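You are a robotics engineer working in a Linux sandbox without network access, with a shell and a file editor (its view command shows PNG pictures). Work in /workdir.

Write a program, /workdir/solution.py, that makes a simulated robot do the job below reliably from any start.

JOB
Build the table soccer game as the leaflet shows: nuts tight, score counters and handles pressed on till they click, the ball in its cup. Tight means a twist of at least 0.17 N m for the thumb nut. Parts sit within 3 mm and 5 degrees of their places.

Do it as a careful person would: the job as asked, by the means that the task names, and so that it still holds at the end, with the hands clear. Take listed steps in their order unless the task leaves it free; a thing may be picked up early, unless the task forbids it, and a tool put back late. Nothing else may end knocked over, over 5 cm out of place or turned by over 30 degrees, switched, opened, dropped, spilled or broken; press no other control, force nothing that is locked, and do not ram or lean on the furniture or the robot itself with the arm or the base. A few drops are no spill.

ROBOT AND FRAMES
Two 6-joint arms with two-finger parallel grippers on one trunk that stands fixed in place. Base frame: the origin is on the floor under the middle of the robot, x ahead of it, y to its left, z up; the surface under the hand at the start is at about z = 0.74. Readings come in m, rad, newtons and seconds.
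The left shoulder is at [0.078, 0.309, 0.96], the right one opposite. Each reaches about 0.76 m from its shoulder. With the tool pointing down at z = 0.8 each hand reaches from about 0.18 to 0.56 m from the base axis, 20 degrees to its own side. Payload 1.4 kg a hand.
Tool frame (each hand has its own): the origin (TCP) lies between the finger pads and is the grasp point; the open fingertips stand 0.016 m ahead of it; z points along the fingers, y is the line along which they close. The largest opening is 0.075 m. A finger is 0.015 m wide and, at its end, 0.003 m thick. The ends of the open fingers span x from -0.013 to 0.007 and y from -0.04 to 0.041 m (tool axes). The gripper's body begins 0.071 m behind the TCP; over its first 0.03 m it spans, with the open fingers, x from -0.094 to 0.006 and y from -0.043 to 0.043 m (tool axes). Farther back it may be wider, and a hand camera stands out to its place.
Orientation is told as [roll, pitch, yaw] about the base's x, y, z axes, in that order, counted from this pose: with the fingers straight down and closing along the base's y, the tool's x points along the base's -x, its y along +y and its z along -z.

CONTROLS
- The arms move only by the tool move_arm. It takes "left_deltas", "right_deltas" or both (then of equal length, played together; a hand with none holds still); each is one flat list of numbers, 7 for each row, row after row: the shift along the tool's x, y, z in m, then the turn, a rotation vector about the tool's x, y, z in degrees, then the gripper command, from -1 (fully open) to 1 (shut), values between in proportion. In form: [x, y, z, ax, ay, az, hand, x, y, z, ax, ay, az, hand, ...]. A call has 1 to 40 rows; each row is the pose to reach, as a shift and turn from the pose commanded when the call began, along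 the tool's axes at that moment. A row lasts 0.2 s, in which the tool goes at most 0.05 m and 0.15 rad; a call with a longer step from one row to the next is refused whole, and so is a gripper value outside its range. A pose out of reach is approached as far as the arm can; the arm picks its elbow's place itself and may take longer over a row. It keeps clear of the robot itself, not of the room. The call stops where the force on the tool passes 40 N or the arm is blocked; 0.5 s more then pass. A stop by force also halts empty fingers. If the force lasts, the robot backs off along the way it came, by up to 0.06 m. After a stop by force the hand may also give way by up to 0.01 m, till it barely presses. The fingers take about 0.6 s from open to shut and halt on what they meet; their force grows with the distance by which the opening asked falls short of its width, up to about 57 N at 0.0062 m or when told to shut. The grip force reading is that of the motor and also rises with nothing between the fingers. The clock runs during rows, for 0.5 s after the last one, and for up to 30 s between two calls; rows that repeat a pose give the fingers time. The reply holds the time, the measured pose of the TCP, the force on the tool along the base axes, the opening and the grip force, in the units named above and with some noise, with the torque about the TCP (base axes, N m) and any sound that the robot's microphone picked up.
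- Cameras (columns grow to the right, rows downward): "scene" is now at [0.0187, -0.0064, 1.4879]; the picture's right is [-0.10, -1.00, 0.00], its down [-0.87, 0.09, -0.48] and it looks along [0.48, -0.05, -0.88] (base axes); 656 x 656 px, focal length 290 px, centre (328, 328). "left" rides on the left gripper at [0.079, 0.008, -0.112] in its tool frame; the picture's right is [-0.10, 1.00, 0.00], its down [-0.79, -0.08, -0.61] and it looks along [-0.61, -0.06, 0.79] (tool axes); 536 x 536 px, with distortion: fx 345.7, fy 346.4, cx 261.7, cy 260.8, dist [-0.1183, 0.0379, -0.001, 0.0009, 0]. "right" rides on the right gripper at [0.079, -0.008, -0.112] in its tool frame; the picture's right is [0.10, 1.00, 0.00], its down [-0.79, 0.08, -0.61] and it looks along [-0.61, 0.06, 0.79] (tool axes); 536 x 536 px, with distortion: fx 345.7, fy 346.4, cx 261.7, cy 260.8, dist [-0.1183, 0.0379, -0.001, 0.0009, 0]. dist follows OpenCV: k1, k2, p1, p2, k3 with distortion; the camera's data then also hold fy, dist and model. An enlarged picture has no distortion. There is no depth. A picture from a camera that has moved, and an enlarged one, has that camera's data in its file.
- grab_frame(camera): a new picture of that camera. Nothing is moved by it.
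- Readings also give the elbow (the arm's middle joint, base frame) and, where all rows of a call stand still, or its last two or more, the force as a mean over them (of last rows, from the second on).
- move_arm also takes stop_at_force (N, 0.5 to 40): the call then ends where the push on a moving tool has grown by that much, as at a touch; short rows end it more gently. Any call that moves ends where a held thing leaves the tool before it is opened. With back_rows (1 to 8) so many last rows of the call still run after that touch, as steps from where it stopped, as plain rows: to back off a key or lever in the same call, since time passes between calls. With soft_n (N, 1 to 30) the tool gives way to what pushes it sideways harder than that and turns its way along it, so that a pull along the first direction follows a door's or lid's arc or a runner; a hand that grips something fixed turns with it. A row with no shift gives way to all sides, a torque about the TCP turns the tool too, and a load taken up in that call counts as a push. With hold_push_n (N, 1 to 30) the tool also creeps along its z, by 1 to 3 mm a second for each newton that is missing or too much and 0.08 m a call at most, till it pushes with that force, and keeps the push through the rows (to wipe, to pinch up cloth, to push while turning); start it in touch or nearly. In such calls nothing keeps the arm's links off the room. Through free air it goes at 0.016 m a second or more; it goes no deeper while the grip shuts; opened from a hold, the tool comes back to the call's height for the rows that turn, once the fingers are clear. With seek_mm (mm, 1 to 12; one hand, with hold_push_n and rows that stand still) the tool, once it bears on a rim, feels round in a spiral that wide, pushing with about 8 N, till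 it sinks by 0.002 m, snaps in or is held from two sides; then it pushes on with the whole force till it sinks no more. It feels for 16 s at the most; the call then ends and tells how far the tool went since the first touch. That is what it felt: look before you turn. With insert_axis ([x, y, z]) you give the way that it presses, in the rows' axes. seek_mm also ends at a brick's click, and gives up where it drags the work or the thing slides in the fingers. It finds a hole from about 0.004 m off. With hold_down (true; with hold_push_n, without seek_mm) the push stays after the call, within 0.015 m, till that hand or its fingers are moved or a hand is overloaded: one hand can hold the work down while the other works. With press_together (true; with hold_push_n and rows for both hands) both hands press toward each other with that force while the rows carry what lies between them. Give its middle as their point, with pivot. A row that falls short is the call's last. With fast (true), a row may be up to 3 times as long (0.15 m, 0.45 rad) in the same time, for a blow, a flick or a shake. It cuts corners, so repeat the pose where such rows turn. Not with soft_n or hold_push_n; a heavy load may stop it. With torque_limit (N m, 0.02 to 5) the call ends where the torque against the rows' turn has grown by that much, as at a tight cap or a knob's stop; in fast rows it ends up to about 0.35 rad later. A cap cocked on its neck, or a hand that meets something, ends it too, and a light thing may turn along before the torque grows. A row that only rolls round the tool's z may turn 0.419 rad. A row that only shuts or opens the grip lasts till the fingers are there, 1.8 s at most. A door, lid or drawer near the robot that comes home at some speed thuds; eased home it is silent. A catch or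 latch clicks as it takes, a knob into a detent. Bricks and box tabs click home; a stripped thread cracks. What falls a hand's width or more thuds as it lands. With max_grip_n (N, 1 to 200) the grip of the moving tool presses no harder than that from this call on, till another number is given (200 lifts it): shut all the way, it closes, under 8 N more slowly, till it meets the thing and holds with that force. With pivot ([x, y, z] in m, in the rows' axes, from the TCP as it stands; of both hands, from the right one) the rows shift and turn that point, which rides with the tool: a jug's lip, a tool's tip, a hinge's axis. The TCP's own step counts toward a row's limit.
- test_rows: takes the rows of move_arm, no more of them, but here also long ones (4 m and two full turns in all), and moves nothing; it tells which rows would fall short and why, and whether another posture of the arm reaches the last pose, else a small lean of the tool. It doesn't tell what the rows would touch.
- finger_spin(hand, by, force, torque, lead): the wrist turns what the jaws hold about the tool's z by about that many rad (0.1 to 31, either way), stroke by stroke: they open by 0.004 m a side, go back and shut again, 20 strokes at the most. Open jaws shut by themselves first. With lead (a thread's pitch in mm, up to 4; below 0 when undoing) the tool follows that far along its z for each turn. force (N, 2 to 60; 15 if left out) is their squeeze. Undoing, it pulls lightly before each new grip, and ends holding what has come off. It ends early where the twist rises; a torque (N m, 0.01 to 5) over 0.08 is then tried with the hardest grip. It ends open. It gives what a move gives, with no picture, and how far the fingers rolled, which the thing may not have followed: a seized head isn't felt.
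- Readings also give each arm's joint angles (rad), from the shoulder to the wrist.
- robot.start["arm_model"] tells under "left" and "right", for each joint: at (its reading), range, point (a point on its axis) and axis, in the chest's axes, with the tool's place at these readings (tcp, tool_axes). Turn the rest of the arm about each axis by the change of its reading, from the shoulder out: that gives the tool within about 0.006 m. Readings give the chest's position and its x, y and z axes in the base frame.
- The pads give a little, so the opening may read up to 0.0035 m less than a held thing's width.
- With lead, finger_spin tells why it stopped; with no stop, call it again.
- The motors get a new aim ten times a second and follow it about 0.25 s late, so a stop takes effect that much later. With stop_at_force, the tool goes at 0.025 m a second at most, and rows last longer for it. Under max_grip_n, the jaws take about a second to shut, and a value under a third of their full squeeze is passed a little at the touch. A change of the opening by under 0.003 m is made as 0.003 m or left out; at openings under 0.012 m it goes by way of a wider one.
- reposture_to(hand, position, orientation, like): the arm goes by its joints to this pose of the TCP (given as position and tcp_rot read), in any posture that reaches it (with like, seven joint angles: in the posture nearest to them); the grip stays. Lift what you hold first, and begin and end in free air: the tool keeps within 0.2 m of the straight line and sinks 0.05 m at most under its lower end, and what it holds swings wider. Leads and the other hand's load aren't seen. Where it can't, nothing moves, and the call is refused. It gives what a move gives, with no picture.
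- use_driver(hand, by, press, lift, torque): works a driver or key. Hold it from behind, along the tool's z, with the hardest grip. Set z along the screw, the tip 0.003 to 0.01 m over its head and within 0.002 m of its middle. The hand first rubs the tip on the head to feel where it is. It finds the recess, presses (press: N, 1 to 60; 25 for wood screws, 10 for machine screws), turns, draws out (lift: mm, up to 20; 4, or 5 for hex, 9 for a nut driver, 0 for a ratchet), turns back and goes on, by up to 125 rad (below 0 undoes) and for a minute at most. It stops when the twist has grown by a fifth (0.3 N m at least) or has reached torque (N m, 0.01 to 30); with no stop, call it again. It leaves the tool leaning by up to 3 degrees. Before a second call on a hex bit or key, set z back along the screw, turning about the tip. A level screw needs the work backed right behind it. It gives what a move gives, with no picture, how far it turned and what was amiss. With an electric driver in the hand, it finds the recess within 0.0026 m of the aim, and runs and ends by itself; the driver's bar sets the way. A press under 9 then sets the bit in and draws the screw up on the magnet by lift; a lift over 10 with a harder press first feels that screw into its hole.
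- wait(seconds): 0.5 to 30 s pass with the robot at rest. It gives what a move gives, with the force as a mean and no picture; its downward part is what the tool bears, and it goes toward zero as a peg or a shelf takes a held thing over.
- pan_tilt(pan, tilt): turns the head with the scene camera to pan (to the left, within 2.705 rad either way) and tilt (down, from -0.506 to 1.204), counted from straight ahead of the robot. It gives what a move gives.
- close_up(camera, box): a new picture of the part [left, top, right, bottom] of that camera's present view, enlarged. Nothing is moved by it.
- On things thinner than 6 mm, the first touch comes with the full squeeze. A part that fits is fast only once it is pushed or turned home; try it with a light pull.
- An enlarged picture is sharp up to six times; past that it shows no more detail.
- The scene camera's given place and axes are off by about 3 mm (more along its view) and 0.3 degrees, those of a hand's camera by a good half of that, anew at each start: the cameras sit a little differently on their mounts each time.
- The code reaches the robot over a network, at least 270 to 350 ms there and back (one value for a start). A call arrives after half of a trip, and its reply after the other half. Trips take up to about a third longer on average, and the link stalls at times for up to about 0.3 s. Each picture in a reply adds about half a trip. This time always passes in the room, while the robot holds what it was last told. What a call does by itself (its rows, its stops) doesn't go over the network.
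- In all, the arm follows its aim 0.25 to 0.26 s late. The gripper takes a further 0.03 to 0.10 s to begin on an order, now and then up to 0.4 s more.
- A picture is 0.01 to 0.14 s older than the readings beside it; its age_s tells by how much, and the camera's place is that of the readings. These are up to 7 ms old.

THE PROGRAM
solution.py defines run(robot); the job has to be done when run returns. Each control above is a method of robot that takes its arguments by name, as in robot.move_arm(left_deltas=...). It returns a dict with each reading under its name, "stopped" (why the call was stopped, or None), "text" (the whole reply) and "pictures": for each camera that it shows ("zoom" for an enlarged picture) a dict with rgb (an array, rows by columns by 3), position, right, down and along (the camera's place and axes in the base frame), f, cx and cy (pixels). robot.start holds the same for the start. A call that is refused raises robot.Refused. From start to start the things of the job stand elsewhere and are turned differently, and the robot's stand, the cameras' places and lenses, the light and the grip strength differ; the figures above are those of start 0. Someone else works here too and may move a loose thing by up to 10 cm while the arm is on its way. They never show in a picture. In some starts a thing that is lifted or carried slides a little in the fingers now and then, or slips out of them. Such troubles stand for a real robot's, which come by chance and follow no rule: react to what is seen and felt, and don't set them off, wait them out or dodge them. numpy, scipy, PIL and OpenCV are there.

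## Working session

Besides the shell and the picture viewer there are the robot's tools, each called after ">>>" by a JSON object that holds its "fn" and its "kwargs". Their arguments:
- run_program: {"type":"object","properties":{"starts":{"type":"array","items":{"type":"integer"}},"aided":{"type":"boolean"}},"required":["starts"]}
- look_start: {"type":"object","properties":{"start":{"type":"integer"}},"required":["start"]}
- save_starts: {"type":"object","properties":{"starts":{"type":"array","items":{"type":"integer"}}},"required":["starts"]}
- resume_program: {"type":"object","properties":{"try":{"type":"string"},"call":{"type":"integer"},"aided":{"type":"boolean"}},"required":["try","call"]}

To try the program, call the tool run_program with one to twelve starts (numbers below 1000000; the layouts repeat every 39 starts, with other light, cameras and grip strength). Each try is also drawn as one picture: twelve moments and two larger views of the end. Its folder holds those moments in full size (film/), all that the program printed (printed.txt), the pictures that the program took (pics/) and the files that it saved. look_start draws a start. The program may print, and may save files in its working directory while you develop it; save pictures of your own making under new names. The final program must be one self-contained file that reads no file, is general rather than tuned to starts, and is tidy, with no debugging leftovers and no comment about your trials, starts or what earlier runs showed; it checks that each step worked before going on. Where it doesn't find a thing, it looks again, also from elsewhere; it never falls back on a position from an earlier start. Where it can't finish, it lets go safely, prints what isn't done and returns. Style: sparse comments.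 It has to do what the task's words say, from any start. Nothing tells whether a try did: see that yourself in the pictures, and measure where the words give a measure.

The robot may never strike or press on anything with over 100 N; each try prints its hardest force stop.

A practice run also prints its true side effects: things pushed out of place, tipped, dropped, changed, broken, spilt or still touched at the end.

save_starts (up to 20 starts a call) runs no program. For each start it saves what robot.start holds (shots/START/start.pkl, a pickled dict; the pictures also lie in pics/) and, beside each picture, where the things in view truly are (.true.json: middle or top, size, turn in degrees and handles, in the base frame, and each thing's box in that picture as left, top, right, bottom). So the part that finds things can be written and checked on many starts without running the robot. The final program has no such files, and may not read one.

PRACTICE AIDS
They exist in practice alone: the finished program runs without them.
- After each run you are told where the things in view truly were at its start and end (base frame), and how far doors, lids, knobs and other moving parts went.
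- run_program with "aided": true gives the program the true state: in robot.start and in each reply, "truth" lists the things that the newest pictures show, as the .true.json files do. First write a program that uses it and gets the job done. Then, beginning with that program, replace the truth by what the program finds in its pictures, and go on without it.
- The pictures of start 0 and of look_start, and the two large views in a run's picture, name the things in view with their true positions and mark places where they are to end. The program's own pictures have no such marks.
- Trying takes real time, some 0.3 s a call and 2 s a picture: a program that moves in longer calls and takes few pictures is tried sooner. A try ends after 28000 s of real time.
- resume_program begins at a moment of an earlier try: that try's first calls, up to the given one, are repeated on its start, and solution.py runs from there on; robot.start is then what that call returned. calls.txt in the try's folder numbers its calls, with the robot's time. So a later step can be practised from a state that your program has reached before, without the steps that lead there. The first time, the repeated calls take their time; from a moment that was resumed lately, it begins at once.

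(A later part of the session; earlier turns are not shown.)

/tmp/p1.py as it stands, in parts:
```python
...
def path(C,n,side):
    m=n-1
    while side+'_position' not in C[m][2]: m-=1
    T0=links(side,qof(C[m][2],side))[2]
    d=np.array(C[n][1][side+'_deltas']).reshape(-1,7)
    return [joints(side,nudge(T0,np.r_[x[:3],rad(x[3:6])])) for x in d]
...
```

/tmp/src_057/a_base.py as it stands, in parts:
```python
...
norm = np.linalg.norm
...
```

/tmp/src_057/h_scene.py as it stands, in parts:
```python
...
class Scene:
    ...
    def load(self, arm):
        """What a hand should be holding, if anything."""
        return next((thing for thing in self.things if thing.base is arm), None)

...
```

```bash
cd /workdir; cat src/e_arm.py
```

```text
# ---------------------------------------------------------------- moving an arm

STIFFNESS = np.array([80.0, 80.0, 80.0, 10.0, 10.0, 10.0])
FRICTION = rad([[0.28, 0.6, 0.55, 0.3, 0.3, 0.3], [-0.28, -0.9, -0.6, -0.4, -0.3, -0.3]])
SAG = rad([0, 0.05, 0.05, 0.38, 0.38, 0.38])
FLEX = 0.066
USUAL = np.r_[np.zeros(13), rad(-0.85), -0.002, -0.002]
RUN_UP = rad([0.7, 1.0, 1.0, 1.0, 1.0, 1.0])
BOUNDS = LOW + 0.004, HIGH - 0.004
OPEN = 0.075
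TIGHT = 0.28
PAD = np.array([-0.005, 0, 0.012])
LIMB = Body([box(-45, 300, -50, 50, -50, 80)], step=100)


class Trouble(Exception):
    pass


def divided(aims, limit):
    """The arms' commands within the joints' range, with more put in wherever a row would be longer than the limit allows."""
    paths, counts = {arm: [arm.aim, *np.clip(path, *BOUNDS)] for arm, path in aims.items()}, 1
    for arm, path in paths.items():
        poses = [links(arm.side, q)[2] for q in path]
        steps = np.array([gap(a, b) for a, b in zip(poses, poses[1:])]).reshape(-1, 2, 3)
        counts = np.maximum(counts, np.ceil((norm(steps, axis=2) / limit).max(1)).astype(int))
    return {arm: [q for a, b, n in zip(path, path[1:], counts) for q in np.linspace(a, b, n + 1)[1:]] for arm, path in paths.items()}


def drive(aims, **options):
    """Plays joint commands on one or both arms. False if the move was cut short."""
    aims = divided(aims, np.array([0.047, 0.14]) * (3 if options.get("fast") else 1))
    for i in range(0, len(next(iter(aims.values()))), 40):
        rows = {arm.side + "_deltas": arm.rows(path[i:i + 40]) for arm, path in aims.items()}
        robot = next(iter(aims)).robot
        try:
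            reply = robot.move_arm(**rows, **options)
        except robot.Refused as refusal:
            raise Trouble(f"a move was refused: {refusal}")
        short = "out of reach" in reply["text"]
        for arm, path in aims.items():
            arm.read(reply)
            arm.aim = path[i:i + 40][-1]
            if reply["stopped"] or short:
                arm.aim, arm.exact = arm.q, False
        if reply["stopped"] or short:
            return False
    return True


def camera_pose(picture):
    u, _, v = np.linalg.svd(np.array([picture["right"], picture["down"], picture["along"]]).T)
    return frame(picture["position"], u @ v)


class Arm:
    """One arm. Poses are true ones; q holds joint readings, and aim the joint angles last commanded.

    errors: six joint offsets, the camera's shift and turn, the base's tilt and height, the wrist's offset.
    """

    def __init__(self, robot, side):
        self.robot, self.side = robot, side
        self.errors = USUAL
        self.friction = FRICTION.copy()
        self.opening, self.shade, self.clicks = OPEN, WOOD, 0
        self.lens = robot.start["pictures"][side]
        self.read(robot.start)
        self.aim, self.exact = self.q, False
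        self.mount = inv(links(side, self.q)[2]) @ camera_pose(self.lens)

    def read(self, reply):
        R = Rotation.from_euler("xyz", reply[self.side + "_tcp_rot"]).as_matrix() @ DOWN
        self.q = joints(self.side, frame(reply[self.side + "_position"], R))
        self.width = reply[self.side + "_grip_width"]
        self.reply = reply
        self.clicks += any(sound in str(reply.get("heard")) for sound in ("snap", "click"))

    def bend(self, q):
        return self.errors[:6] + SAG * weight_torques(*links(self.side, q))

    @property
    def footing(self):
        return frame(BASE[self.side] + Z * self.errors[14], turn([*self.errors[12:14], 0])) @ frame(-BASE[self.side])

    def pose_at(self, q):
        axes, _, T = links(self.side, q + self.bend(q))
        return self.footing @ shifted(T, axes[4] * self.errors[15])

    def reading_for(self, T):
        T = inv(self.footing) @ T
        axes = links(self.side, joints(self.side, T))[0]
        q = joints(self.side, shifted(T, -axes[4] * self.errors[15]))
        return q - self.bend(q - self.errors[:6])

    def slack(self, T):
        """How far the nearest joint stays from its limit, in rad."""
        q = joints(self.side, inv(self.footing) @ T)
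        straight = q[..., 2] - BEND - max(self.errors[2], 0)
        q = q - self.errors[:6]
        room = np.minimum(q - LOW, HIGH - q)
        room[..., 2] = np.minimum(0.4 * (straight - 0.4), HIGH[2] - q[..., 2])
        return room.min(-1)

    def spacing(self, T, opening=OPEN):
        """How far the hand stays from the arm's own mount, as the robot reckons it, up to 0.05 m."""
        opening, result = np.broadcast_to(opening, T.shape[:-2]), np.full(T.shape[:-2], 0.05)
        near = T[..., 0, 3] < 0.4
        if near.any():
            result[near] = spacing(self.side, joints(self.side, inv(self.footing) @ T[near]) - self.errors[:6], opening[near])
        return np.minimum(result, 0.05)

    def handy(self, T, slack, opening=OPEN):
        return (self.slack(T) > slack) & (self.spacing(T, opening) > 0.012)

    @property
    def pose(self):
        return self.pose_at(self.q)

    @property
    def strained(self):
        """The pose while it presses: the links then give, too."""
        return self.pose_at(self.q - FLEX * (self.aim - self.q))

    @property
    def eye(self):
        return nudge(self.mount, self.errors[6:12])

    @property
    def hand(self):
        return hand_at(round(self.width / MM))

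    def paced(self, path, pace=1.0):
        """Rows along a joint path that start and end gently."""
        path = [q for a, b in zip(path, path[1:]) for q in np.linspace(a, b, int(np.abs(b - a).max() / 0.2) + 1, False)] + [path[-1]]
        poses = [links(self.side, q)[2] for q in path]
        steps = np.array([gap(a, b) for a, b in zip(poses, poses[1:])])
        cost = np.max([norm(steps[:, :3], axis=1) / 0.04, norm(steps[:, 3:], axis=1) / 0.115,
                       np.abs(np.diff(path, axis=0)).max(1) / 0.16], 0)
        s = np.r_[0, np.cumsum(cost / pace + 1e-9)]
        for n in itertools.count(2):
            speed = np.minimum(1, np.minimum(np.arange(1, n + 1) * 0.45, (np.arange(n, 0, -1) - 0.55) * 0.4))
            if speed.sum() >= s[-1]:
                at = np.cumsum(speed) * s[-1] / speed.sum()
                return list(np.array([np.interp(at, s, joint) for joint in np.transpose(path)]).T)

    def line(self, A, B, pace=1.0):
        step = np.r_[B[:3, 3] - A[:3, 3], rotvec(A[:3, :3].T @ B[:3, :3])]
        n = 2 + int(norm(step[:3]) / 0.02 + norm(step[3:]) / 0.1)
        return self.paced([self.reading_for(frame(A[:3, 3] + t * step[:3], A[:3, :3] @ turn(t * step[3:])))
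                           for t in np.linspace(0, 1, n)], pace)

    def leading(self, path):
        """Commands that run ahead of a path by what friction holds each joint back."""
        last, ahead, aims = self.q, np.clip(self.aim - self.q, *self.friction[::-1] * 1.3), []
        for q in path:
            moving = np.abs(q - last) > rad(0.04)
            ahead = np.where(moving, np.where(q > last, *self.friction), ahead)
            last = np.where(moving, q, last)
            aims.append(last + ahead)
        return aims

    def rows(self, aims):
        start = links(self.side, self.aim)[2]
        steps = np.array([gap(start, links(self.side, q)[2]) for q in aims])
        grip = np.full(len(aims), np.clip(1 - 2 * self.opening / OPEN, -1, 1))
        return np.c_[steps[:, :3], np.degrees(steps[:, 3:]), grip].ravel().tolist()

    def send(self, aims, **options):
        return drive({self: aims}, **options)

    def anchor(self):
        """Makes the commanded pose known again after a move that was cut short."""
        T = links(self.side, self.q)[2]
        try:
            reply = self.robot.reposture_to(
                hand=self.side, position=T[:3, 3].tolist(), like=self.reply[self.side + "_joint angles"],
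                orientation=Rotation.from_matrix(T[:3, :3] @ DOWN).as_euler("xyz").tolist())
        except self.robot.Refused:
            return
        self.aim, self.exact = self.q, True
        self.read(reply)

    def effort(self, q, force):
        """How far the commands must lie beyond a posture for the fingertips to exert this force."""
        axes, at, T = links(self.side, q + self.bend(q))
        return np.sum(np.cross(put(T, PAD) - at, force) * axes, 1) / STIFFNESS

    def strength(self, T, way):
        """The hardest push along a way whose commands stay within what the arm accepts."""
        q = self.reading_for(T)
        start, effort = links(self.side, q)[2], self.effort(q, way)
        lag = gap(start, links(self.side, q + effort)[2])
        for force in min(0.096 / norm(lag[:3]), 0.38 / norm(lag[3:]), 40) * np.array([1, 0.85, 0.7, 0.5]):
            aim = q + effort * force
            if min((aim - LOW).min(), (HIGH - aim).min(), aim[2] - BEND - 0.1) > 0.02 and spacing(self.side, aim[None], OPEN) > 0.01:
                return force
        return 0.0

    def follow(self, path, rest=1, free=True, **options):
        before = ([self.q] * 3 + path)[-4]
        aims = self.leading(path)
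        done = self.send(aims + aims[-1:] * rest, **options)
        if done and free and rest:
            slid = path[-1] - before
            for way, sign in enumerate((1, -1)):
                seen = (sign * slid > rad(0.15)) & (sign * slid < rad(2.5))
                lag = FRICTION[way] + np.clip(self.aim - self.q - FRICTION[way], -rad(0.6), rad(0.6))
                self.friction[way] += 0.3 * seen * (lag - self.friction[way])
        return done

    def ramp(self, aim, rows=3, **options):
        """Shifts the commands evenly, in at least so many rows."""
        rows = max(rows, int(np.abs(aim - self.aim).max() / 0.04) + 1)
        return self.send(list(np.linspace(self.aim, aim, rows + 1)[1:]), **options)

    def relax(self):
        self.ramp(self.q, 2)

    def glide(self, T, pace=1.0, **options):
        return self.follow(self.line(self.pose, T, pace), **options)

    def peck(self, T, way, depth=0.0, back=0.009):
        """Draws back and comes up to a pose along a line, and on by a depth. Every joint comes from the
        same side each time, so that friction repeats itself."""
        steps = np.r_[np.linspace(-back, -0.002, 6), np.arange(-0.0005, depth, 0.0015), depth]
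        path = np.array([self.reading_for(shifted(T, way * s)) for s in steps])
        run = path[5] - path[0]
        extra = np.where(run < -rad(0.1), -1, 1) * np.maximum(RUN_UP - np.abs(run), 0)
        path -= np.outer(np.clip(1 - np.arange(len(path)) / 5, 0, 1) ** 1.3, extra)
        clear = self.pose
        clear = shifted(clear, way * min((T[:3, 3] - clear[:3, 3]) @ way - back, 0))
        lead_in = self.paced([self.q, self.reading_for(clear), path[0]], 0.3)
        return self.follow(lead_in + list(path), 2, free=False)

    def grip(self, opening, **options):
        self.opening = opening
        return self.send([self.aim], **options)

    def shut(self, **options):
        """Closes the fingers, and waits till they stand still."""
        self.opening = 0
        self.send([(self.aim + self.q) / 2], **options)
        for _ in range(4):
            before = self.width
            self.send([self.aim])
            if before - self.width < MM:
                return

    def holding(self):
        self.shut()
        return self.width > 0.002

    def bear(self, path, force):
        """Commands that follow a path while the fingertips exert a force."""
        return [aim + self.effort(q, force) for aim, q in zip(self.leading(path), path)]

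    def twist(self, path, push, lags):
        """Grips a nut, turns it along a path and lets go. Gives the twist that a firm try met, and whether the grip slipped.

        A nut that runs freely is turned on with a light grip, which gives way before the work would turn.
        """
        self.shut(max_grip_n=57)
        width, twist, held = self.width, 0.0, 0.0215 < self.width < 0.028
        for at in range(2, 10 * held, 2):
            aims = self.bear(path[at - 1:at + 1], push)
            held = self.send(aims + aims[-1:] * 2) and self.width > width - 0.002
            lag = np.degrees(self.q - self.aim)[5]
            twist = held * rad(lag - min(np.median(lags), 1.2)) * STIFFNESS[5]
            log("    try", at, "lag %.2f twist %.2f width %.1f" % (lag, twist, self.width * 1000), self.reply[self.side + "_grasp_force"], self.reply[self.side + "_ft_torque"])
            if held and twist < 0.1:
                lags.append(lag)
                self.send(self.bear(self.paced(path[at:], 1.6), push), fast=True, max_grip_n=18, torque_limit=0.4)
                log("    run lag %.2f width %.1f" % (np.degrees(self.q - self.aim)[5], self.width * 1000), self.reply[self.side + "_grasp_force"], self.reply[self.side + "_ft_torque"])
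            if not 0.1 <= twist <= TIGHT:
                break
        self.relax()
        self.grip(0.042)
        if not self.exact:
            self.anchor()
        return twist, not held

    def lifted(self, T, rise):
        """This pose raised, and drawn in or pushed out as far as the arm's reach and its column demand."""
        T = shifted(T, Z * rise)
        for _ in range(25):
            q, outward = self.reading_for(T), unit((put(T, -HAND) - BASE[self.side]) * [1, 1, 0])
            if self.spacing(T, max(self.opening, self.width)) < 0.007:
                T = shifted(T, (outward + X) * 0.002)
            elif q[2] - BEND < 0.42 or q[3] > HIGH[3] - 0.02:
                T = shifted(T, outward * -0.004)
            else:
                break
        return T

    def shaft(self, low, high):
        """The postures on the way up from one pose to another."""
        rises = np.arange(0.02, high[2, 3] - low[2, 3] - 0.01, 0.02)
        return [self.reading_for(T) for T in (low, *(self.lifted(low, rise) for rise in rises), high)]

    def bulk(self):
        """The bodies that make up this arm where it stands."""
        axes, at, T = links(self.side, self.q + self.bend(self.q))
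        limbs = [frame(a, np.transpose([unit(b - a), axes[1], np.cross(unit(b - a), axes[1])]))
                 for a, b in (at[1:3], at[2:4])]
        return [(self.hand, T, 8 * MM)] + [(LIMB, L, 8 * MM) for L in limbs]

    def snap(self, points=None, margin=12):
        """An enlarged picture that takes in these points, or the whole view."""
        lens, size = self.lens, len(self.lens["rgb"])
        middle, half = np.full(2, size / 2), size / 2
        if points is not None:
            q = put(inv(self.pose @ self.eye), points)
            xy = np.clip(q[:, :2] / np.maximum(q[:, 2:], 0.01), -1, 1)
            r2 = np.sum(xy ** 2, 1, keepdims=True)
            uv = xy * (1 + lens["dist"][0] * r2 + lens["dist"][1] * r2 ** 2) * lens["f"] + [lens["cx"], lens["cy"]]
            low, high = np.clip(uv.min(0) - margin, 0, size), np.clip(uv.max(0) + margin, 0, size)
            half = max((high - low).max() / 2, size / 10)
            middle = np.clip((low + high) / 2, half, size - half)
        box = np.clip(np.r_[middle - half, middle + half], 0, size).round().tolist()
        picture = self.robot.close_up(camera=self.side, box=box)["pictures"]["zoom"]
        self.q = joints(self.side, camera_pose(picture) @ inv(self.mount))
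        return picture

    def viewpoints(self, target, distance, slants=(0, 15, 30, 45, 55), yaws=range(-180, 180, 15)):
        """Tool poses from which the camera sees a point clear of the fingers, the handiest first."""
        ray = np.array([-np.sin(rad(18)), 0, np.cos(rad(18))])
        R = np.array([turn(Z * rad(yaw)) @ turn(Y * rad(18 - slant)) @ DOWN for slant in slants for yaw in yaws])
        T = np.tile(np.eye(4), (len(R), 1, 1))
        T[:, :3, :3], T[:, :3, 3] = R, target - R @ (ray * distance + self.mount[:3, 3])
        cost = norm((joints(self.side, T) - self.q) * [1.5, 1, 1, 1, 1, 1], axis=1)
        cost += np.repeat(slants, len(yaws)) / 25
        T = T[np.argsort(cost)]
        return T[self.handy(T, 0.08)]
```

>>> {"fn": "run_program", "kwargs": {"starts": [32,33,34,35,36,37,38,174,175,176]}}

```text
start 32: the program ran to its end; ended at 3400 s after 1514 calls; force stops 0; side effects: kicker nut0 on the floor; picture: runs/057_start32/film.png
truly, at the start (base frame, m): soccer game case middle [0.468, -0.15, 0.781], turned -90.0 degrees; red defense rod middle [0.525, 0.424, 0.776], turned -85.0 degrees; blue attack rod middle [0.527, 0.334, 0.776], turned -92.0 degrees; red attack rod middle [0.524, 0.469, 0.776], turned -92.0 degrees; blue defense rod middle [0.526, 0.379, 0.776], turned -85.0 degrees; goal middle [0.287, -0.306, 0.76], turned 90.0 degrees; side rail middle [0.383, 0.245, 0.746], turned -89.0 degrees; goal middle [0.379, -0.315, 0.76], turned 34.0 degrees; side rail middle [0.481, -0.407, 0.746], turned -89.0 degrees; small ball middle [0.356, -0.488, 0.751], turned 4.0 degrees; rod handle middle [0.283, 0.049, 0.75], turned -146.0 degrees; thumb nut middle [0.26, -0.14, 0.746], turned -157.0 degrees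; rod handle middle [0.44, -0.006, 0.75], turned 28.0 degrees; thumb nut middle [0.334, 0.392, 0.746], turned -142.0 degrees; rod handle middle [0.402, 0.089, 0.75], turned 176.0 degrees; thumb nut middle [0.31, 0.168, 0.746], turned -134.0 degrees
truly, at the end (base frame, m): soccer game case middle [0.433, -0.045, 0.781], turned -89.0 degrees; red defense rod middle [0.334, -0.031, 0.785], turned -179.0 degrees; blue attack rod middle [0.401, -0.058, 0.785], turned -179.0 degrees; red attack rod middle [0.469, -0.026, 0.785], turned -88.0 degrees; blue defense rod middle [0.535, -0.052, 0.785], turned -179.0 degrees; goal middle [0.28, -0.048, 0.774], turned 90.0 degrees; side rail middle [0.436, -0.133, 0.804], turned 91.0 degrees; goal middle [0.589, -0.042, 0.774], turned -89.0 degrees; side rail middle [0.432, 0.044, 0.804], turned -89.0 degrees; small ball middle [0.356, -0.488, 0.751], turned 4.0 degrees; rod handle middle [0.314, -0.353, 0.75], turned 31.0 degrees; thumb nut middle [0.322, -0.139, 0.006], turned -21.0 degrees; rod handle middle [0.256, -0.414, 0.75], turned -180.0 degrees; thumb nut middle [0.564, 0.047, 0.816], turned 163.0 degrees; rod handle middle [0.265, -0.266, 0.75], turned 1.0 degrees; thumb nut middle [0.569, -0.131, 0.816], turned 142.0 degrees
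thumb nut: it cannot be brought to its place
thumb nut: it cannot be brought to its place
thumb nut: it cannot be brought to its place
thumb nut: a thumb nut was not found
thumb nut: it cannot be brought to its place
thumb nut: a thumb nut was not found
thumb nut: it cannot be brought to its place
thumb nut: it cannot be brought to its place
thumb nut: a thumb nut was not found
Stopped, as the thumb nut could not be fitted.
Not done: thumb nut, red score counter, blue score counter, handle of the red defense rod, handle of the red attack rod, handle of the blue attack rod, handle of the blue defense rod, ball

start 33: the program ran to its end; ended at 3846 s after 1765 calls; force stops 0; side effects: none; picture: runs/057_start33/film.png
truly, at the start (base frame, m): soccer game case middle [0.459, -0.195, 0.781], turned -90.0 degrees; red defense rod middle [0.395, 0.402, 0.776], turned -75.0 degrees; blue attack rod middle [0.385, 0.312, 0.776], turned -85.0 degrees; red attack rod middle [0.4, 0.446, 0.776], turned -85.0 degrees; blue defense rod middle [0.39, 0.357, 0.776], turned -75.0 degrees; goal middle [0.278, -0.344, 0.76], turned 87.0 degrees; side rail middle [0.391, 0.228, 0.746], turned 83.0 degrees; goal middle [0.391, -0.363, 0.76], turned 104.0 degrees; side rail middle [0.479, -0.464, 0.746], turned -91.0 degrees; small ball middle [0.245, -0.209, 0.751], turned 126.0 degrees; rod handle middle [0.359, 0.112, 0.75], turned -169.0 degrees; thumb nut middle [0.246, -0.086, 0.746], turned 58.0 degrees; rod handle middle [0.353, 0.0, 0.75], turned 19.0 degrees; thumb nut middle [0.302, 0.091, 0.746], turned 104.0 degrees; rod handle middle [0.414, 0.017, 0.75], turned 170.0 degrees; thumb nut middle [0.606, -0.026, 0.746], turned 100.0 degrees
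truly, at the end (base frame, m): soccer game case middle [0.465, -0.033, 0.781], turned -78.0 degrees; red defense rod middle [0.364, -0.04, 0.785], turned 12.0 degrees; blue attack rod middle [0.435, -0.054, 0.785], turned 12.0 degrees; red attack rod middle [0.495, -0.01, 0.785], turned 13.0 degrees; blue defense rod middle [0.565, -0.023, 0.785], turned 12.0 degrees; goal middle [0.616, 0.0, 0.774], turned -77.0 degrees; side rail middle [0.484, -0.119, 0.804], turned 102.0 degrees; goal middle [0.315, -0.065, 0.774], turned 102.0 degrees; side rail middle [0.447, 0.054, 0.804], turned -78.0 degrees; small ball middle [0.32, -0.133, 0.788], turned 48.0 degrees; rod handle middle [0.466, 0.126, 0.794], turned 13.0 degrees; thumb nut middle [0.614, -0.092, 0.816], turned -136.0 degrees; rod handle middle [0.465, -0.19, 0.794], turned -168.0 degrees; rod handle middle [0.595, -0.159, 0.794], turned 12.0 degrees; thumb nut middle [0.318, 0.027, 0.816], turned -130.0 degrees; rod handle middle [0.335, 0.097, 0.794], turned -168.0 degrees
The game is built.

start 34: the program ran to its end; ended at 7545 s after 3499 calls; force stops 0; side effects: none; picture: runs/057_start34/film.png
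truly, at the start (base frame, m): soccer game case middle [0.538, -0.121, 0.781], turned -84.0 degrees; red defense rod middle [0.51, 0.409, 0.776], turned -136.0 degrees; blue attack rod middle [0.516, 0.32, 0.776], turned -137.0 degrees; red attack rod middle [0.507, 0.454, 0.776], turned -137.0 degrees; blue defense rod middle [0.513, 0.365, 0.776], turned -136.0 degrees; goal middle [0.48, -0.302, 0.76], turned 98.0 degrees; side rail middle [0.51, 0.248, 0.746], turned -91.0 degrees; goal middle [0.558, -0.476, 0.76], turned 45.0 degrees; side rail middle [0.482, -0.385, 0.746], turned -88.0 degrees; small ball middle [0.414, -0.277, 0.751], turned 97.0 degrees; rod handle middle [0.394, 0.051, 0.75], turned -167.0 degrees; rod handle middle [0.456, 0.102, 0.75], turned 12.0 degrees; rod handle middle [0.509, 0.128, 0.75], turned -171.0 degrees; thumb nut middle [0.407, 0.147, 0.746], turned -101.0 degrees; rod handle middle [0.575, 0.118, 0.75], turned -22.0 degrees; thumb nut middle [0.348, 0.171, 0.746], turned 63.0 degrees
truly, at the end (base frame, m): soccer game case middle [0.451, -0.026, 0.781], turned -92.0 degrees; red defense rod middle [0.353, -0.008, 0.785], turned -2.0 degrees; blue attack rod middle [0.418, -0.037, 0.785], turned -3.0 degrees; red attack rod middle [0.489, -0.014, 0.785], turned 178.0 degrees; blue defense rod middle [0.553, -0.032, 0.785], turned 170.0 degrees; goal middle [0.299, -0.02, 0.774], turned 87.0 degrees; side rail middle [0.455, 0.063, 0.804], turned -92.0 degrees; goal middle [0.607, -0.032, 0.774], turned -92.0 degrees; side rail middle [0.45, -0.115, 0.804], turned -92.0 degrees; small ball middle [0.414, -0.277, 0.751], turned 97.0 degrees; rod handle middle [0.356, -0.465, 0.75], turned 2.0 degrees; thumb nut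 middle [0.581, -0.12, 0.816], turned 112.0 degrees; rod handle middle [0.413, -0.176, 0.794], turned -2.0 degrees; thumb nut middle [0.588, 0.058, 0.816], turned -14.0 degrees; rod handle middle [0.359, 0.131, 0.794], turned 178.0 degrees; thumb nut middle [0.317, -0.111, 0.816], turned -167.0 degrees
thumb nut: a thumb nut was not found
thumb nut: the thumb nut was dropped
thumb nut: a thumb nut was not found
thumb nut: a thumb nut was not found
thumb nut: a thumb nut was not found
thumb nut: a thumb nut was not found
thumb nut: it does not get tight
red score counter: a red score counter was not found
handle of the blue defense rod: it takes too long
handle of the blue defense rod: it takes too long
handle of the blue defense rod: it takes too long
Stopped, as the handle of the blue defense rod could not be fitted.
Not done: handle of the blue defense rod, ball

start 35: the program ran to its end; ended at 4379 s after 1970 calls; force stops 0; side effects: none; picture: runs/057_start35/film.png
truly, at the start (base frame, m): soccer game case middle [0.409, -0.195, 0.781], turned -90.0 degrees; red defense rod middle [0.387, 0.407, 0.776], turned -84.0 degrees; blue attack rod middle [0.387, 0.317, 0.776], turned -93.0 degrees; red attack rod middle [0.388, 0.452, 0.776], turned -93.0 degrees; blue defense rod middle [0.387, 0.362, 0.776], turned -84.0 degrees; goal middle [0.32, -0.341, 0.76], turned -95.0 degrees; side rail middle [0.345, 0.225, 0.746], turned -100.0 degrees; goal middle [0.429, -0.519, 0.76], turned -113.0 degrees; side rail middle [0.337, -0.433, 0.746], turned -86.0 degrees; small ball middle [0.42, -0.32, 0.751], turned 93.0 degrees; rod handle middle [0.254, -0.038, 0.75], turned 180.0 degrees; thumb nut middle [0.26, 0.028, 0.746],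 turned -101.0 degrees; rod handle middle [0.474, 0.01, 0.75], turned -176.0 degrees; thumb nut middle [0.572, 0.134, 0.746], turned -108.0 degrees; rod handle middle [0.326, -0.003, 0.75], turned -33.0 degrees; thumb nut middle [0.382, 0.012, 0.746], turned 156.0 degrees
truly, at the end (base frame, m): soccer game case middle [0.462, -0.017, 0.781], turned -76.0 degrees; red defense rod middle [0.363, -0.031, 0.785], turned 15.0 degrees; blue attack rod middle [0.434, -0.04, 0.785], turned 15.0 degrees; red attack rod middle [0.492, 0.005, 0.785], turned 15.0 degrees; blue defense rod middle [0.564, -0.005, 0.785], turned 2.0 degrees; goal middle [0.313, -0.055, 0.774], turned -76.0 degrees; side rail middle [0.441, 0.07, 0.804], turned -76.0 degrees; goal middle [0.612, 0.022, 0.774], turned -76.0 degrees; side rail middle [0.486, -0.102, 0.804], turned -76.0 degrees; small ball middle [0.322, -0.124, 0.788], turned 89.0 degrees; rod handle middle [0.328, 0.104, 0.794], turned 15.0 degrees; thumb nut middle [0.358, -0.136, 0.816], turned -161.0 degrees; rod handle middle [0.599, -0.14, 0.794], turned 7.0 degrees; rod handle middle [0.47, -0.174, 0.794], turned 15.0 degrees; thumb nut middle [0.569, 0.102, 0.816], turned -150.0 degrees; rod handle middle [0.457, 0.14, 0.794], turned 15.0 degrees
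red defense rod: a handle was not found
handle of the blue defense rod: it did not click
The game is built.

start 36: the program ran to its end; ended at 4508 s after 2032 calls; force stops 0; side effects: none; picture: runs/057_start36/film.png
truly, at the start (base frame, m): soccer game case middle [0.512, -0.185, 0.781], turned -92.0 degrees; red defense rod middle [0.471, 0.369, 0.776], turned -39.0 degrees; blue attack rod middle [0.459, 0.28, 0.776], turned -49.0 degrees; red attack rod middle [0.477, 0.414, 0.776], turned -49.0 degrees; blue defense rod middle [0.465, 0.325, 0.776], turned -39.0 degrees; goal middle [0.487, -0.507, 0.76], turned -175.0 degrees; side rail middle [0.427, 0.189, 0.746], turned -89.0 degrees; goal middle [0.644, -0.365, 0.76], turned -90.0 degrees; side rail middle [0.434, -0.437, 0.746], turned -94.0 degrees; small ball middle [0.413, -0.375, 0.751], turned -166.0 degrees; rod handle middle [0.32, 0.05, 0.75], turned 179.0 degrees; thumb nut middle [0.294, -0.17, 0.746], turned 154.0 degrees; rod handle middle [0.371, -0.02, 0.75], turned -16.0 degrees; thumb nut middle [0.309, -0.043, 0.746], turned -48.0 degrees; rod handle middle [0.437, 0.013, 0.75], turned 175.0 degrees; thumb nut middle [0.636, 0.036, 0.746], turned 129.0 degrees
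truly, at the end (base frame, m): soccer game case middle [0.459, -0.019, 0.781], turned -76.0 degrees; red defense rod middle [0.358, -0.027, 0.785], turned 14.0 degrees; blue attack rod middle [0.429, -0.038, 0.785], turned 14.0 degrees; red attack rod middle [0.489, 0.005, 0.785], turned 14.0 degrees; blue defense rod middle [0.559, -0.005, 0.785], turned 14.0 degrees; goal middle [0.309, -0.055, 0.774], turned 104.0 degrees; side rail middle [0.438, 0.069, 0.804], turned -76.0 degrees; goal middle [0.61, 0.018, 0.774], turned -76.0 degrees; side rail middle [0.48, -0.104, 0.804], turned -76.0 degrees; small ball middle [0.317, -0.124, 0.788], turned 27.0 degrees; rod handle middle [0.455, 0.14, 0.794], turned 14.0 degrees; thumb nut middle [0.311, 0.036, 0.816], turned 142.0 degrees; rod handle middle [0.462, -0.173, 0.794], turned 14.0 degrees; thumb nut middle [0.353, -0.137, 0.816], turned -88.0 degrees; rod handle middle [0.325, 0.108, 0.794], turned 14.0 degrees; thumb nut middle [0.567, 0.099, 0.816], turned -19.0 degrees
The game is built.

start 37: the program ran to its end; ended at 4292 s after 1990 calls; force stops 0; side effects: none; picture: runs/057_start37/film.png
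truly, at the start (base frame, m): soccer game case middle [0.509, -0.145, 0.781], turned -90.0 degrees; red defense rod middle [0.446, 0.429, 0.776], turned -85.0 degrees; blue attack rod middle [0.446, 0.339, 0.776], turned -93.0 degrees; red attack rod middle [0.446, 0.474, 0.776], turned -93.0 degrees; blue defense rod middle [0.446, 0.384, 0.776], turned -85.0 degrees; goal middle [0.471, -0.468, 0.76], turned -130.0 degrees; side rail middle [0.447, 0.243, 0.746], turned -85.0 degrees; goal middle [0.431, -0.312, 0.76], turned -173.0 degrees; side rail middle [0.554, -0.378, 0.746], turned -95.0 degrees; small ball middle [0.562, 0.018, 0.751], turned -45.0 degrees; rod handle middle [0.326, 0.119, 0.75], turned 172.0 degrees; thumb nut middle [0.323, 0.018, 0.746], turned -11.0 degrees; rod handle middle [0.368, 0.111, 0.75], turned -5.0 degrees; thumb nut middle [0.652, 0.294, 0.746], turned -128.0 degrees; rod handle middle [0.445, 0.09, 0.75], turned 147.0 degrees; thumb nut middle [0.532, 0.122, 0.746], turned 44.0 degrees
truly, at the end (base frame, m): soccer game case middle [0.45, -0.038, 0.781], turned -79.0 degrees; red defense rod middle [0.351, -0.044, 0.785], turned -171.0 degrees; blue attack rod middle [0.42, -0.056, 0.785], turned 6.0 degrees; red attack rod middle [0.482, -0.016, 0.785], turned 12.0 degrees; blue defense rod middle [0.55, -0.028, 0.785], turned 11.0 degrees; goal middle [0.3, -0.067, 0.774], turned 100.0 degrees; side rail middle [0.434, 0.05, 0.804], turned -78.0 degrees; goal middle [0.603, -0.007, 0.774], turned -78.0 degrees; side rail middle [0.47, -0.125, 0.804], turned -79.0 degrees; small ball middle [0.304, -0.137, 0.788], turned 146.0 degrees; rod handle middle [0.455, 0.12, 0.794], turned -169.0 degrees; thumb nut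 middle [0.339, -0.151, 0.816], turned -85.0 degrees; rod handle middle [0.324, 0.093, 0.794], turned 11.0 degrees; thumb nut middle [0.598, -0.099, 0.816], turned -156.0 degrees; rod handle middle [0.449, -0.192, 0.794], turned -168.0 degrees; thumb nut middle [0.563, 0.076, 0.816], turned 134.0 degrees
The game is built.

start 38: the program ran to its end; ended at 3729 s after 1767 calls; force stops 0; side effects: none; picture: runs/057_start38/film.png
truly, at the start (base frame, m): soccer game case middle [0.459, -0.145, 0.781], turned -90.0 degrees; red defense rod middle [0.439, 0.43, 0.776], turned -83.0 degrees; blue attack rod middle [0.446, 0.34, 0.776], turned -91.0 degrees; red attack rod middle [0.436, 0.475, 0.776], turned -91.0 degrees; blue defense rod middle [0.443, 0.385, 0.776], turned -83.0 degrees; goal middle [0.247, -0.361, 0.76], turned -129.0 degrees; side rail middle [0.712, 0.227, 0.746], turned 96.0 degrees; goal middle [0.543, -0.299, 0.76], turned -95.0 degrees; side rail middle [0.59, -0.382, 0.746], turned 91.0 degrees; small ball middle [0.55, -0.01, 0.751], turned 4.0 degrees; rod handle middle [0.267, 0.073, 0.75], turned -179.0 degrees; thumb nut middle [0.331, -0.004, 0.746], turned 141.0 degrees; rod handle middle [0.245, -0.013, 0.75], turned 2.0 degrees; thumb nut middle [0.407, -0.01, 0.746], turned -172.0 degrees; rod handle middle [0.329, 0.065, 0.75], turned 155.0 degrees; thumb nut middle [0.243, 0.232, 0.746], turned -89.0 degrees
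truly, at the end (base frame, m): soccer game case middle [0.463, -0.038, 0.781], turned -79.0 degrees; red defense rod middle [0.363, -0.042, 0.785], turned 12.0 degrees; blue attack rod middle [0.434, -0.056, 0.785], turned 11.0 degrees; red attack rod middle [0.494, -0.016, 0.785], turned 12.0 degrees; blue defense rod middle [0.564, -0.029, 0.785], turned 12.0 degrees; goal middle [0.615, -0.006, 0.774], turned -78.0 degrees; side rail middle [0.483, -0.124, 0.804], turned 101.0 degrees; goal middle [0.313, -0.067, 0.774], turned 101.0 degrees; side rail middle [0.446, 0.05, 0.804], turned 101.0 degrees; small ball middle [0.317, -0.136, 0.788], turned -8.0 degrees; rod handle middle [0.335, 0.094, 0.794], turned 173.0 degrees; thumb nut middle [0.611, -0.099, 0.816], turned -99.0 degrees; rod handle middle [0.466, 0.121, 0.794], turned 12.0 degrees; thumb nut middle [0.576, 0.076, 0.816], turned 12.0 degrees; rod handle middle [0.593, -0.165, 0.794], turned 12.0 degrees; thumb nut middle [0.352, -0.151, 0.816], turned -137.0 degrees
The game is built.

start 174: the program ran to its end; ended at 4141 s after 1921 calls; force stops 0; side effects: none; picture: runs/057_start174/film.png
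truly, at the start (base frame, m): soccer game case middle [0.509, -0.195, 0.781], turned -90.0 degrees; red defense rod middle [0.559, 0.397, 0.776], turned -76.0 degrees; blue attack rod middle [0.544, 0.308, 0.776], turned -86.0 degrees; red attack rod middle [0.567, 0.441, 0.776], turned -86.0 degrees; blue defense rod middle [0.551, 0.352, 0.776], turned -76.0 degrees; goal middle [0.298, -0.226, 0.76], turned 98.0 degrees; side rail middle [0.438, 0.236, 0.746], turned -91.0 degrees; goal middle [0.411, -0.373, 0.76], turned -108.0 degrees; side rail middle [0.622, -0.523, 0.746], turned -106.0 degrees; small ball middle [0.618, -0.353, 0.751], turned 74.0 degrees; rod handle middle [0.323, 0.055, 0.75], turned -166.0 degrees; thumb nut middle [0.632, 0.076, 0.746], turned -123.0 degrees; rod handle middle [0.397, 0.042, 0.75], turned 11.0 degrees; thumb nut middle [0.554, 0.089, 0.746], turned 95.0 degrees; rod handle middle [0.463, -0.051, 0.75], turned 158.0 degrees; thumb nut middle [0.397, -0.056, 0.746], turned -173.0 degrees
truly, at the end (base frame, m): soccer game case middle [0.449, -0.034, 0.781], turned -78.0 degrees; red defense rod middle [0.349, -0.041, 0.785], turned 12.0 degrees; blue attack rod middle [0.421, -0.053, 0.785], turned -78.0 degrees; red attack rod middle [0.481, -0.015, 0.785], turned -169.0 degrees; blue defense rod middle [0.55, -0.025, 0.785], turned -78.0 degrees; goal middle [0.299, -0.065, 0.774], turned 102.0 degrees; side rail middle [0.432, 0.054, 0.804], turned -78.0 degrees; goal middle [0.602, -0.002, 0.774], turned -78.0 degrees; side rail middle [0.47, -0.121, 0.804], turned -78.0 degrees; small ball middle [0.304, -0.135, 0.788], turned -90.0 degrees; rod handle middle [0.58, -0.161, 0.794], turned -167.0 degrees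; thumb nut middle [0.561, 0.081, 0.816], turned 161.0 degrees; rod handle middle [0.45, -0.189, 0.794], turned 12.0 degrees; thumb nut middle [0.303, 0.026, 0.816], turned -96.0 degrees; rod handle middle [0.322, 0.096, 0.794], turned 12.0 degrees; thumb nut middle [0.34, -0.148, 0.816], turned -97.0 degrees
The game is built.

start 175: the program ran to its end; ended at 4300 s after 1994 calls; force stops 0; side effects: none; picture: runs/057_start175/film.png
truly, at the start (base frame, m): soccer game case middle [0.402, -0.153, 0.781], turned -90.0 degrees; red defense rod middle [0.343, 0.445, 0.776], turned -84.0 degrees; blue attack rod middle [0.344, 0.355, 0.776], turned -93.0 degrees; red attack rod middle [0.343, 0.49, 0.776], turned -93.0 degrees; blue defense rod middle [0.343, 0.4, 0.776], turned -84.0 degrees; goal middle [0.292, -0.465, 0.76], turned -33.0 degrees; side rail middle [0.361, 0.224, 0.746], turned -61.0 degrees; goal middle [0.224, -0.302, 0.76], turned -31.0 degrees; side rail middle [0.339, -0.397, 0.746], turned 90.0 degrees; small ball middle [0.192, -0.207, 0.751], turned 27.0 degrees; rod handle middle [0.202, 0.096, 0.75], turned -179.0 degrees; thumb nut middle [0.31, 0.009, 0.746], turned -93.0 degrees; rod handle middle [0.239, 0.043, 0.75], turned -1.0 degrees; thumb nut middle [0.252, 0.107, 0.746], turned -33.0 degrees; rod handle middle [0.457, 0.019, 0.75], turned 171.0 degrees; thumb nut middle [0.479, 0.095, 0.746], turned -141.0 degrees
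truly, at the end (base frame, m): soccer game case middle [0.451, -0.037, 0.781], turned -78.0 degrees; red defense rod middle [0.351, -0.041, 0.785], turned 49.0 degrees; blue attack rod middle [0.421, -0.057, 0.785], turned 11.0 degrees; red attack rod middle [0.481, -0.015, 0.785], turned 12.0 degrees; blue defense rod middle [0.552, -0.029, 0.785], turned 12.0 degrees; goal middle [0.3, -0.067, 0.774], turned 102.0 degrees; side rail middle [0.471, -0.123, 0.804], turned 102.0 degrees; goal middle [0.602, -0.004, 0.774], turned -78.0 degrees; side rail middle [0.434, 0.05, 0.804], turned 102.0 degrees; small ball middle [0.305, -0.136, 0.788], turned -110.0 degrees; rod handle middle [0.58, -0.165, 0.794], turned -3.0 degrees; thumb nut middle [0.599, -0.097, 0.816], turned 121.0 degrees; rod handle middle [0.321, 0.095, 0.794], turned 12.0 degrees; thumb nut middle [0.563, 0.077, 0.816], turned -116.0 degrees; rod handle middle [0.45, -0.193, 0.794], turned 12.0 degrees; thumb nut middle [0.305, 0.024, 0.816], turned 145.0 degrees
goal: the way for the case could not be cleared
handle of the blue defense rod: it cannot be brought to its place
The game is built.

start 176: the program ran to its end; ended at 3813 s after 1693 calls; force stops 0; side effects: none; picture: runs/057_start176/film.png
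truly, at the start (base frame, m): soccer game case middle [0.426, -0.172, 0.781], turned -91.0 degrees; red defense rod middle [0.458, 0.445, 0.776], turned -93.0 degrees; blue attack rod middle [0.47, 0.355, 0.776], turned -98.0 degrees; red attack rod middle [0.452, 0.489, 0.776], turned -98.0 degrees; blue defense rod middle [0.464, 0.4, 0.776], turned -93.0 degrees; goal middle [0.356, -0.443, 0.76], turned 146.0 degrees; side rail middle [0.422, 0.236, 0.746], turned -78.0 degrees; goal middle [0.275, -0.319, 0.76], turned 163.0 degrees; side rail middle [0.468, -0.37, 0.746], turned -90.0 degrees; small ball middle [0.246, -0.388, 0.751], turned 34.0 degrees; rod handle middle [0.286, 0.08, 0.75], turned 161.0 degrees; thumb nut middle [0.664, 0.143, 0.746], turned -146.0 degrees; rod handle middle [0.296, -0.021, 0.75], turned -7.0 degrees; thumb nut middle [0.618, 0.009, 0.746], turned 172.0 degrees; rod handle middle [0.386, 0.068, 0.75], turned 172.0 degrees; thumb nut middle [0.661, 0.196, 0.746], turned 70.0 degrees
truly, at the end (base frame, m): soccer game case middle [0.467, -0.034, 0.781], turned -78.0 degrees; red defense rod middle [0.366, -0.04, 0.785], turned 12.0 degrees; blue attack rod middle [0.437, -0.053, 0.785], turned 12.0 degrees; red attack rod middle [0.497, -0.011, 0.785], turned 12.0 degrees; blue defense rod middle [0.568, -0.026, 0.785], turned 12.0 degrees; goal middle [0.317, -0.065, 0.774], turned 102.0 degrees; side rail middle [0.487, -0.12, 0.804], turned 102.0 degrees; goal middle [0.619, -0.001, 0.774], turned -78.0 degrees; side rail middle [0.449, 0.054, 0.804], turned -78.0 degrees; small ball middle [0.322, -0.133, 0.788], turned 3.0 degrees; rod handle middle [0.597, -0.162, 0.794], turned -168.0 degrees; rod handle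 middle [0.465, -0.19, 0.794], turned 11.0 degrees; thumb nut middle [0.357, -0.147, 0.816], turned -122.0 degrees; rod handle middle [0.338, 0.097, 0.794], turned 14.0 degrees; thumb nut middle [0.321, 0.027, 0.816], turned 9.0 degrees; rod handle middle [0.469, 0.125, 0.794], turned 12.0 degrees
The game is built.
```

```bash
cd /workdir; diff -r src /tmp/src_057 && echo src-unchanged; cmp solution.py runs/057_start32/solution.py && echo same-solution; cp solution.py /tmp/solution_057.py; for s in 32 33 34 35 36 37 38 174 175 176; do d=runs/057_start$s; echo $s $(stat -c %y $d/solution.py | cut -c12-19) $(ls -tr $d/pics | head -1 | xargs -I{} stat -c %y $d/pics/{} | cut -c12-19) $(stat -c %y $d/film.png | cut -c12-19); done; ls runs/057_start32 runs/057_start32/film; head -5 runs/057_start32/calls.txt
```

```text
src-unchanged
same-solution
32 00:36:53 00:00:00 00:00:00
33 00:36:29 00:00:00 00:00:00
34 00:36:32 00:00:00 00:00:00
35 00:36:06 00:00:00 00:00:00
36 00:36:31 00:00:00 00:00:00
37 00:36:07 00:00:00 00:00:00
38 00:36:54 00:00:00 00:00:00
174 00:36:04 00:00:00 00:00:00
175 00:36:04 00:00:00 00:00:00
176 00:36:28 00:00:00 00:00:00
runs/057_start32:
calls.txt
film
film.png
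pics
printed.txt
solution.py

runs/057_start32/film:
00_0s.png
01_57s.png
02_164s.png
03_270s.png
04_533s.png
05_818s.png
06_1129s.png
07_1406s.png
08_1927s.png
09_2370s.png
10_3081s.png
11_3400s.png
1 1.3 s move_arm
2 2.3 s reposture_to
3 5.2 s move_arm
4 5.6 s close_up
5 7.8 s move_arm
```

View /workdir/runs/057_start32/film.png

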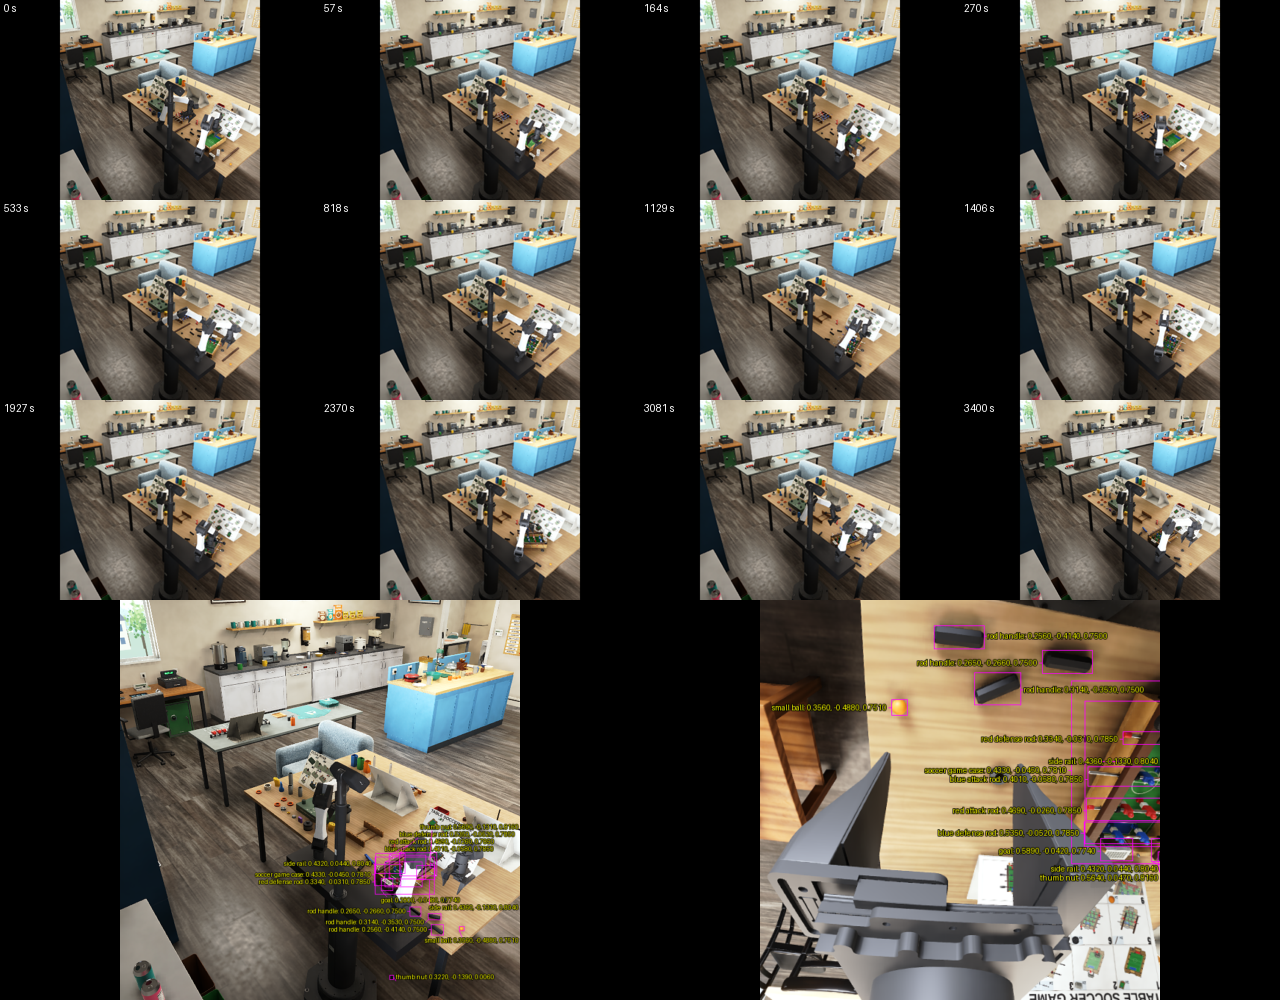

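View /workdir/runs/057_start34/film.png

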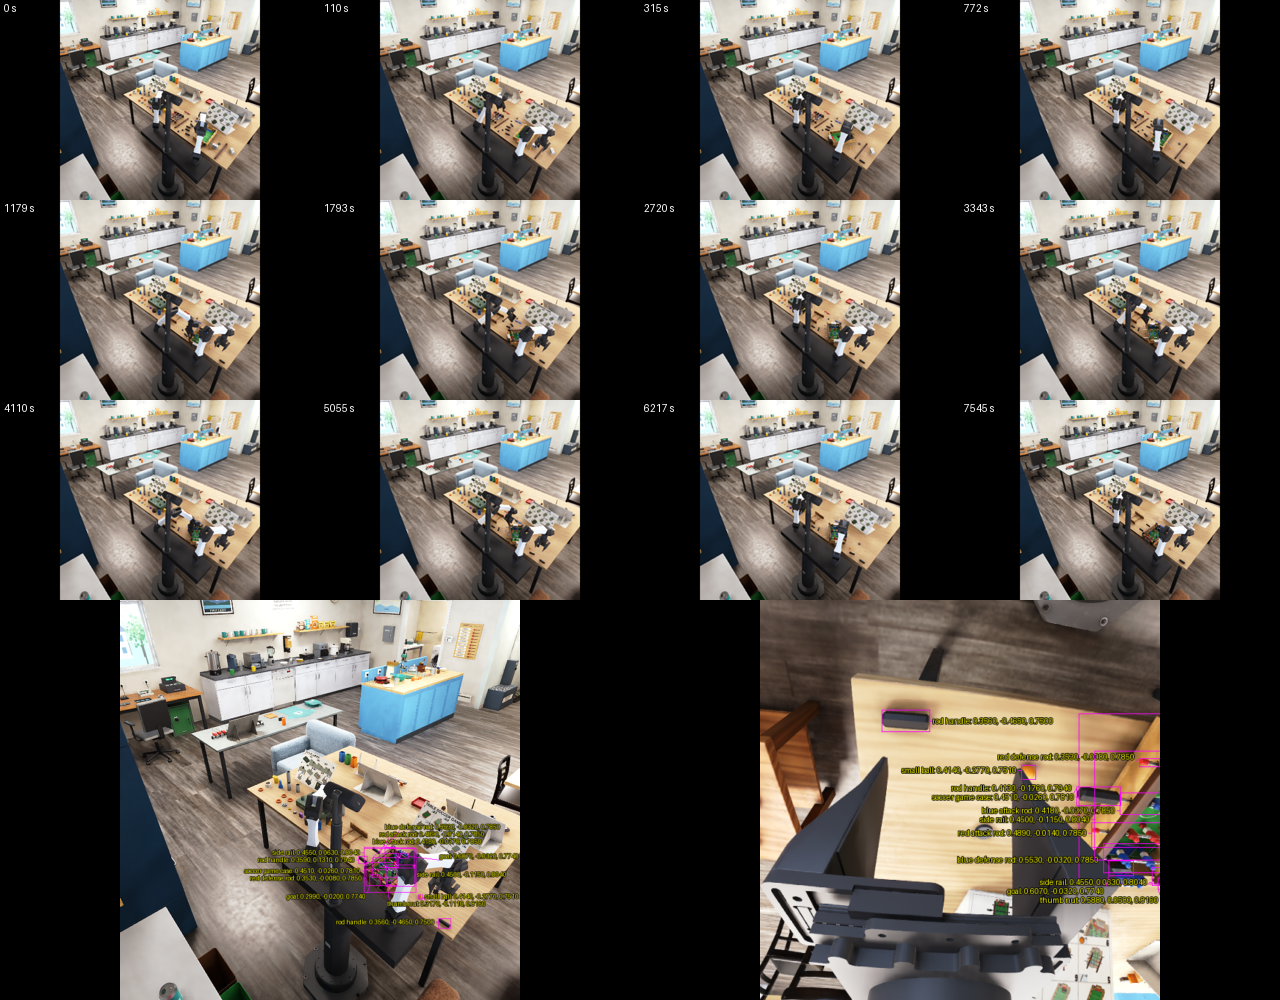

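>>> {"fn": "look_start", "kwargs": {"start": 32}}

```text
time: 0.0
left_position: [0.312, 0.117, 0.9704]
left_tcp_rot: [-0.01, 0.0, -0.005]
left_contact_force: [-0.6, 0.8, 0.0]
left_ft_torque: [0.0, -0.02, 0.03]
left_grip_width: 0.075
left_grasp_force: 0.1
left_joint angles: [0.55, 0.284, 0.0, 1.536, 1.316, 1.562, 0.545]
left_elbow: [0.1399, 0.251, 1.2128]
right_position: [0.3321, -0.2153, 0.9703]
right_tcp_rot: [0.012, -0.011, 0.0]
right_contact_force: [-0.9, -0.3, -0.5]
right_ft_torque: [-0.03, -0.02, -0.01]
right_grip_width: 0.075
right_grasp_force: 0.1
right_joint angles: [0.258, 0.199, 0.0, 1.642, 1.286, 1.562, 0.257]
right_elbow: [0.1299, -0.2821, 1.219]
chest position: [0.0, -0.0001, 0.96]
chest axes: [[1.0, -0.0004, 0.0], [0.0004, 1.0, 0.0], [0.0, 0.0, 1.0]]
pictures: runs/058_start32/pics/000_scene.png, runs/058_start32/pics/000_right.png, runs/058_start32/pics/000_left.png
```

```bash
cd /workdir/dev; cat > /tmp/g5.py <<'E'
import sys,glob,json,os,numpy as np,cv2
from PIL import Image
d='/workdir/runs/057_start%s/'%sys.argv[1]; p=np.array(eval(sys.argv[2])); lo,hi=int(sys.argv[3]),int(sys.argv[4]); far=float(sys.argv[5])
fs=sorted(glob.glob(d+'pics/*_zoom.json'),key=lambda f:int(os.path.basename(f).split('_')[0]))
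T=[l.split()[:2] for l in open(d+'calls.txt') if 'close_up' in l]
A=[]
for f,(c,t) in zip(fs,T):
    if not lo<=float(t)<=hi: continue
    j=json.load(open(f)); q=np.array([j['right'],j['down'],j['along']])@(p-j['position']); u=q[:2]/q[2]*j['f']+[j['cx'],j['cy']]
    im=Image.open(f[:-5]+'.png')
    if q[2]>0 and np.linalg.norm(q)<far and np.all(u>0) and np.all(u<im.size):
        A.append(cv2.putText(np.array(im.convert('RGB').resize((250,250))),'%s %.0fs'%(c,float(t)),(5,20),0,.6,(255,0,255),2))
print(len(A)); A=A[::max(1,-(-len(A)//35))]
while len(A)%7: A.append(A[0]*0)
cv2.imwrite(sys.argv[6],np.vstack([np.hstack(A[i:i+7]) for i in range(0,len(A),7)])[...,::-1])
E
python3 /tmp/g5.py 32 "(.265,-.15,.746)" 60 1500 .4 /tmp/a.png
```

```text
84
```

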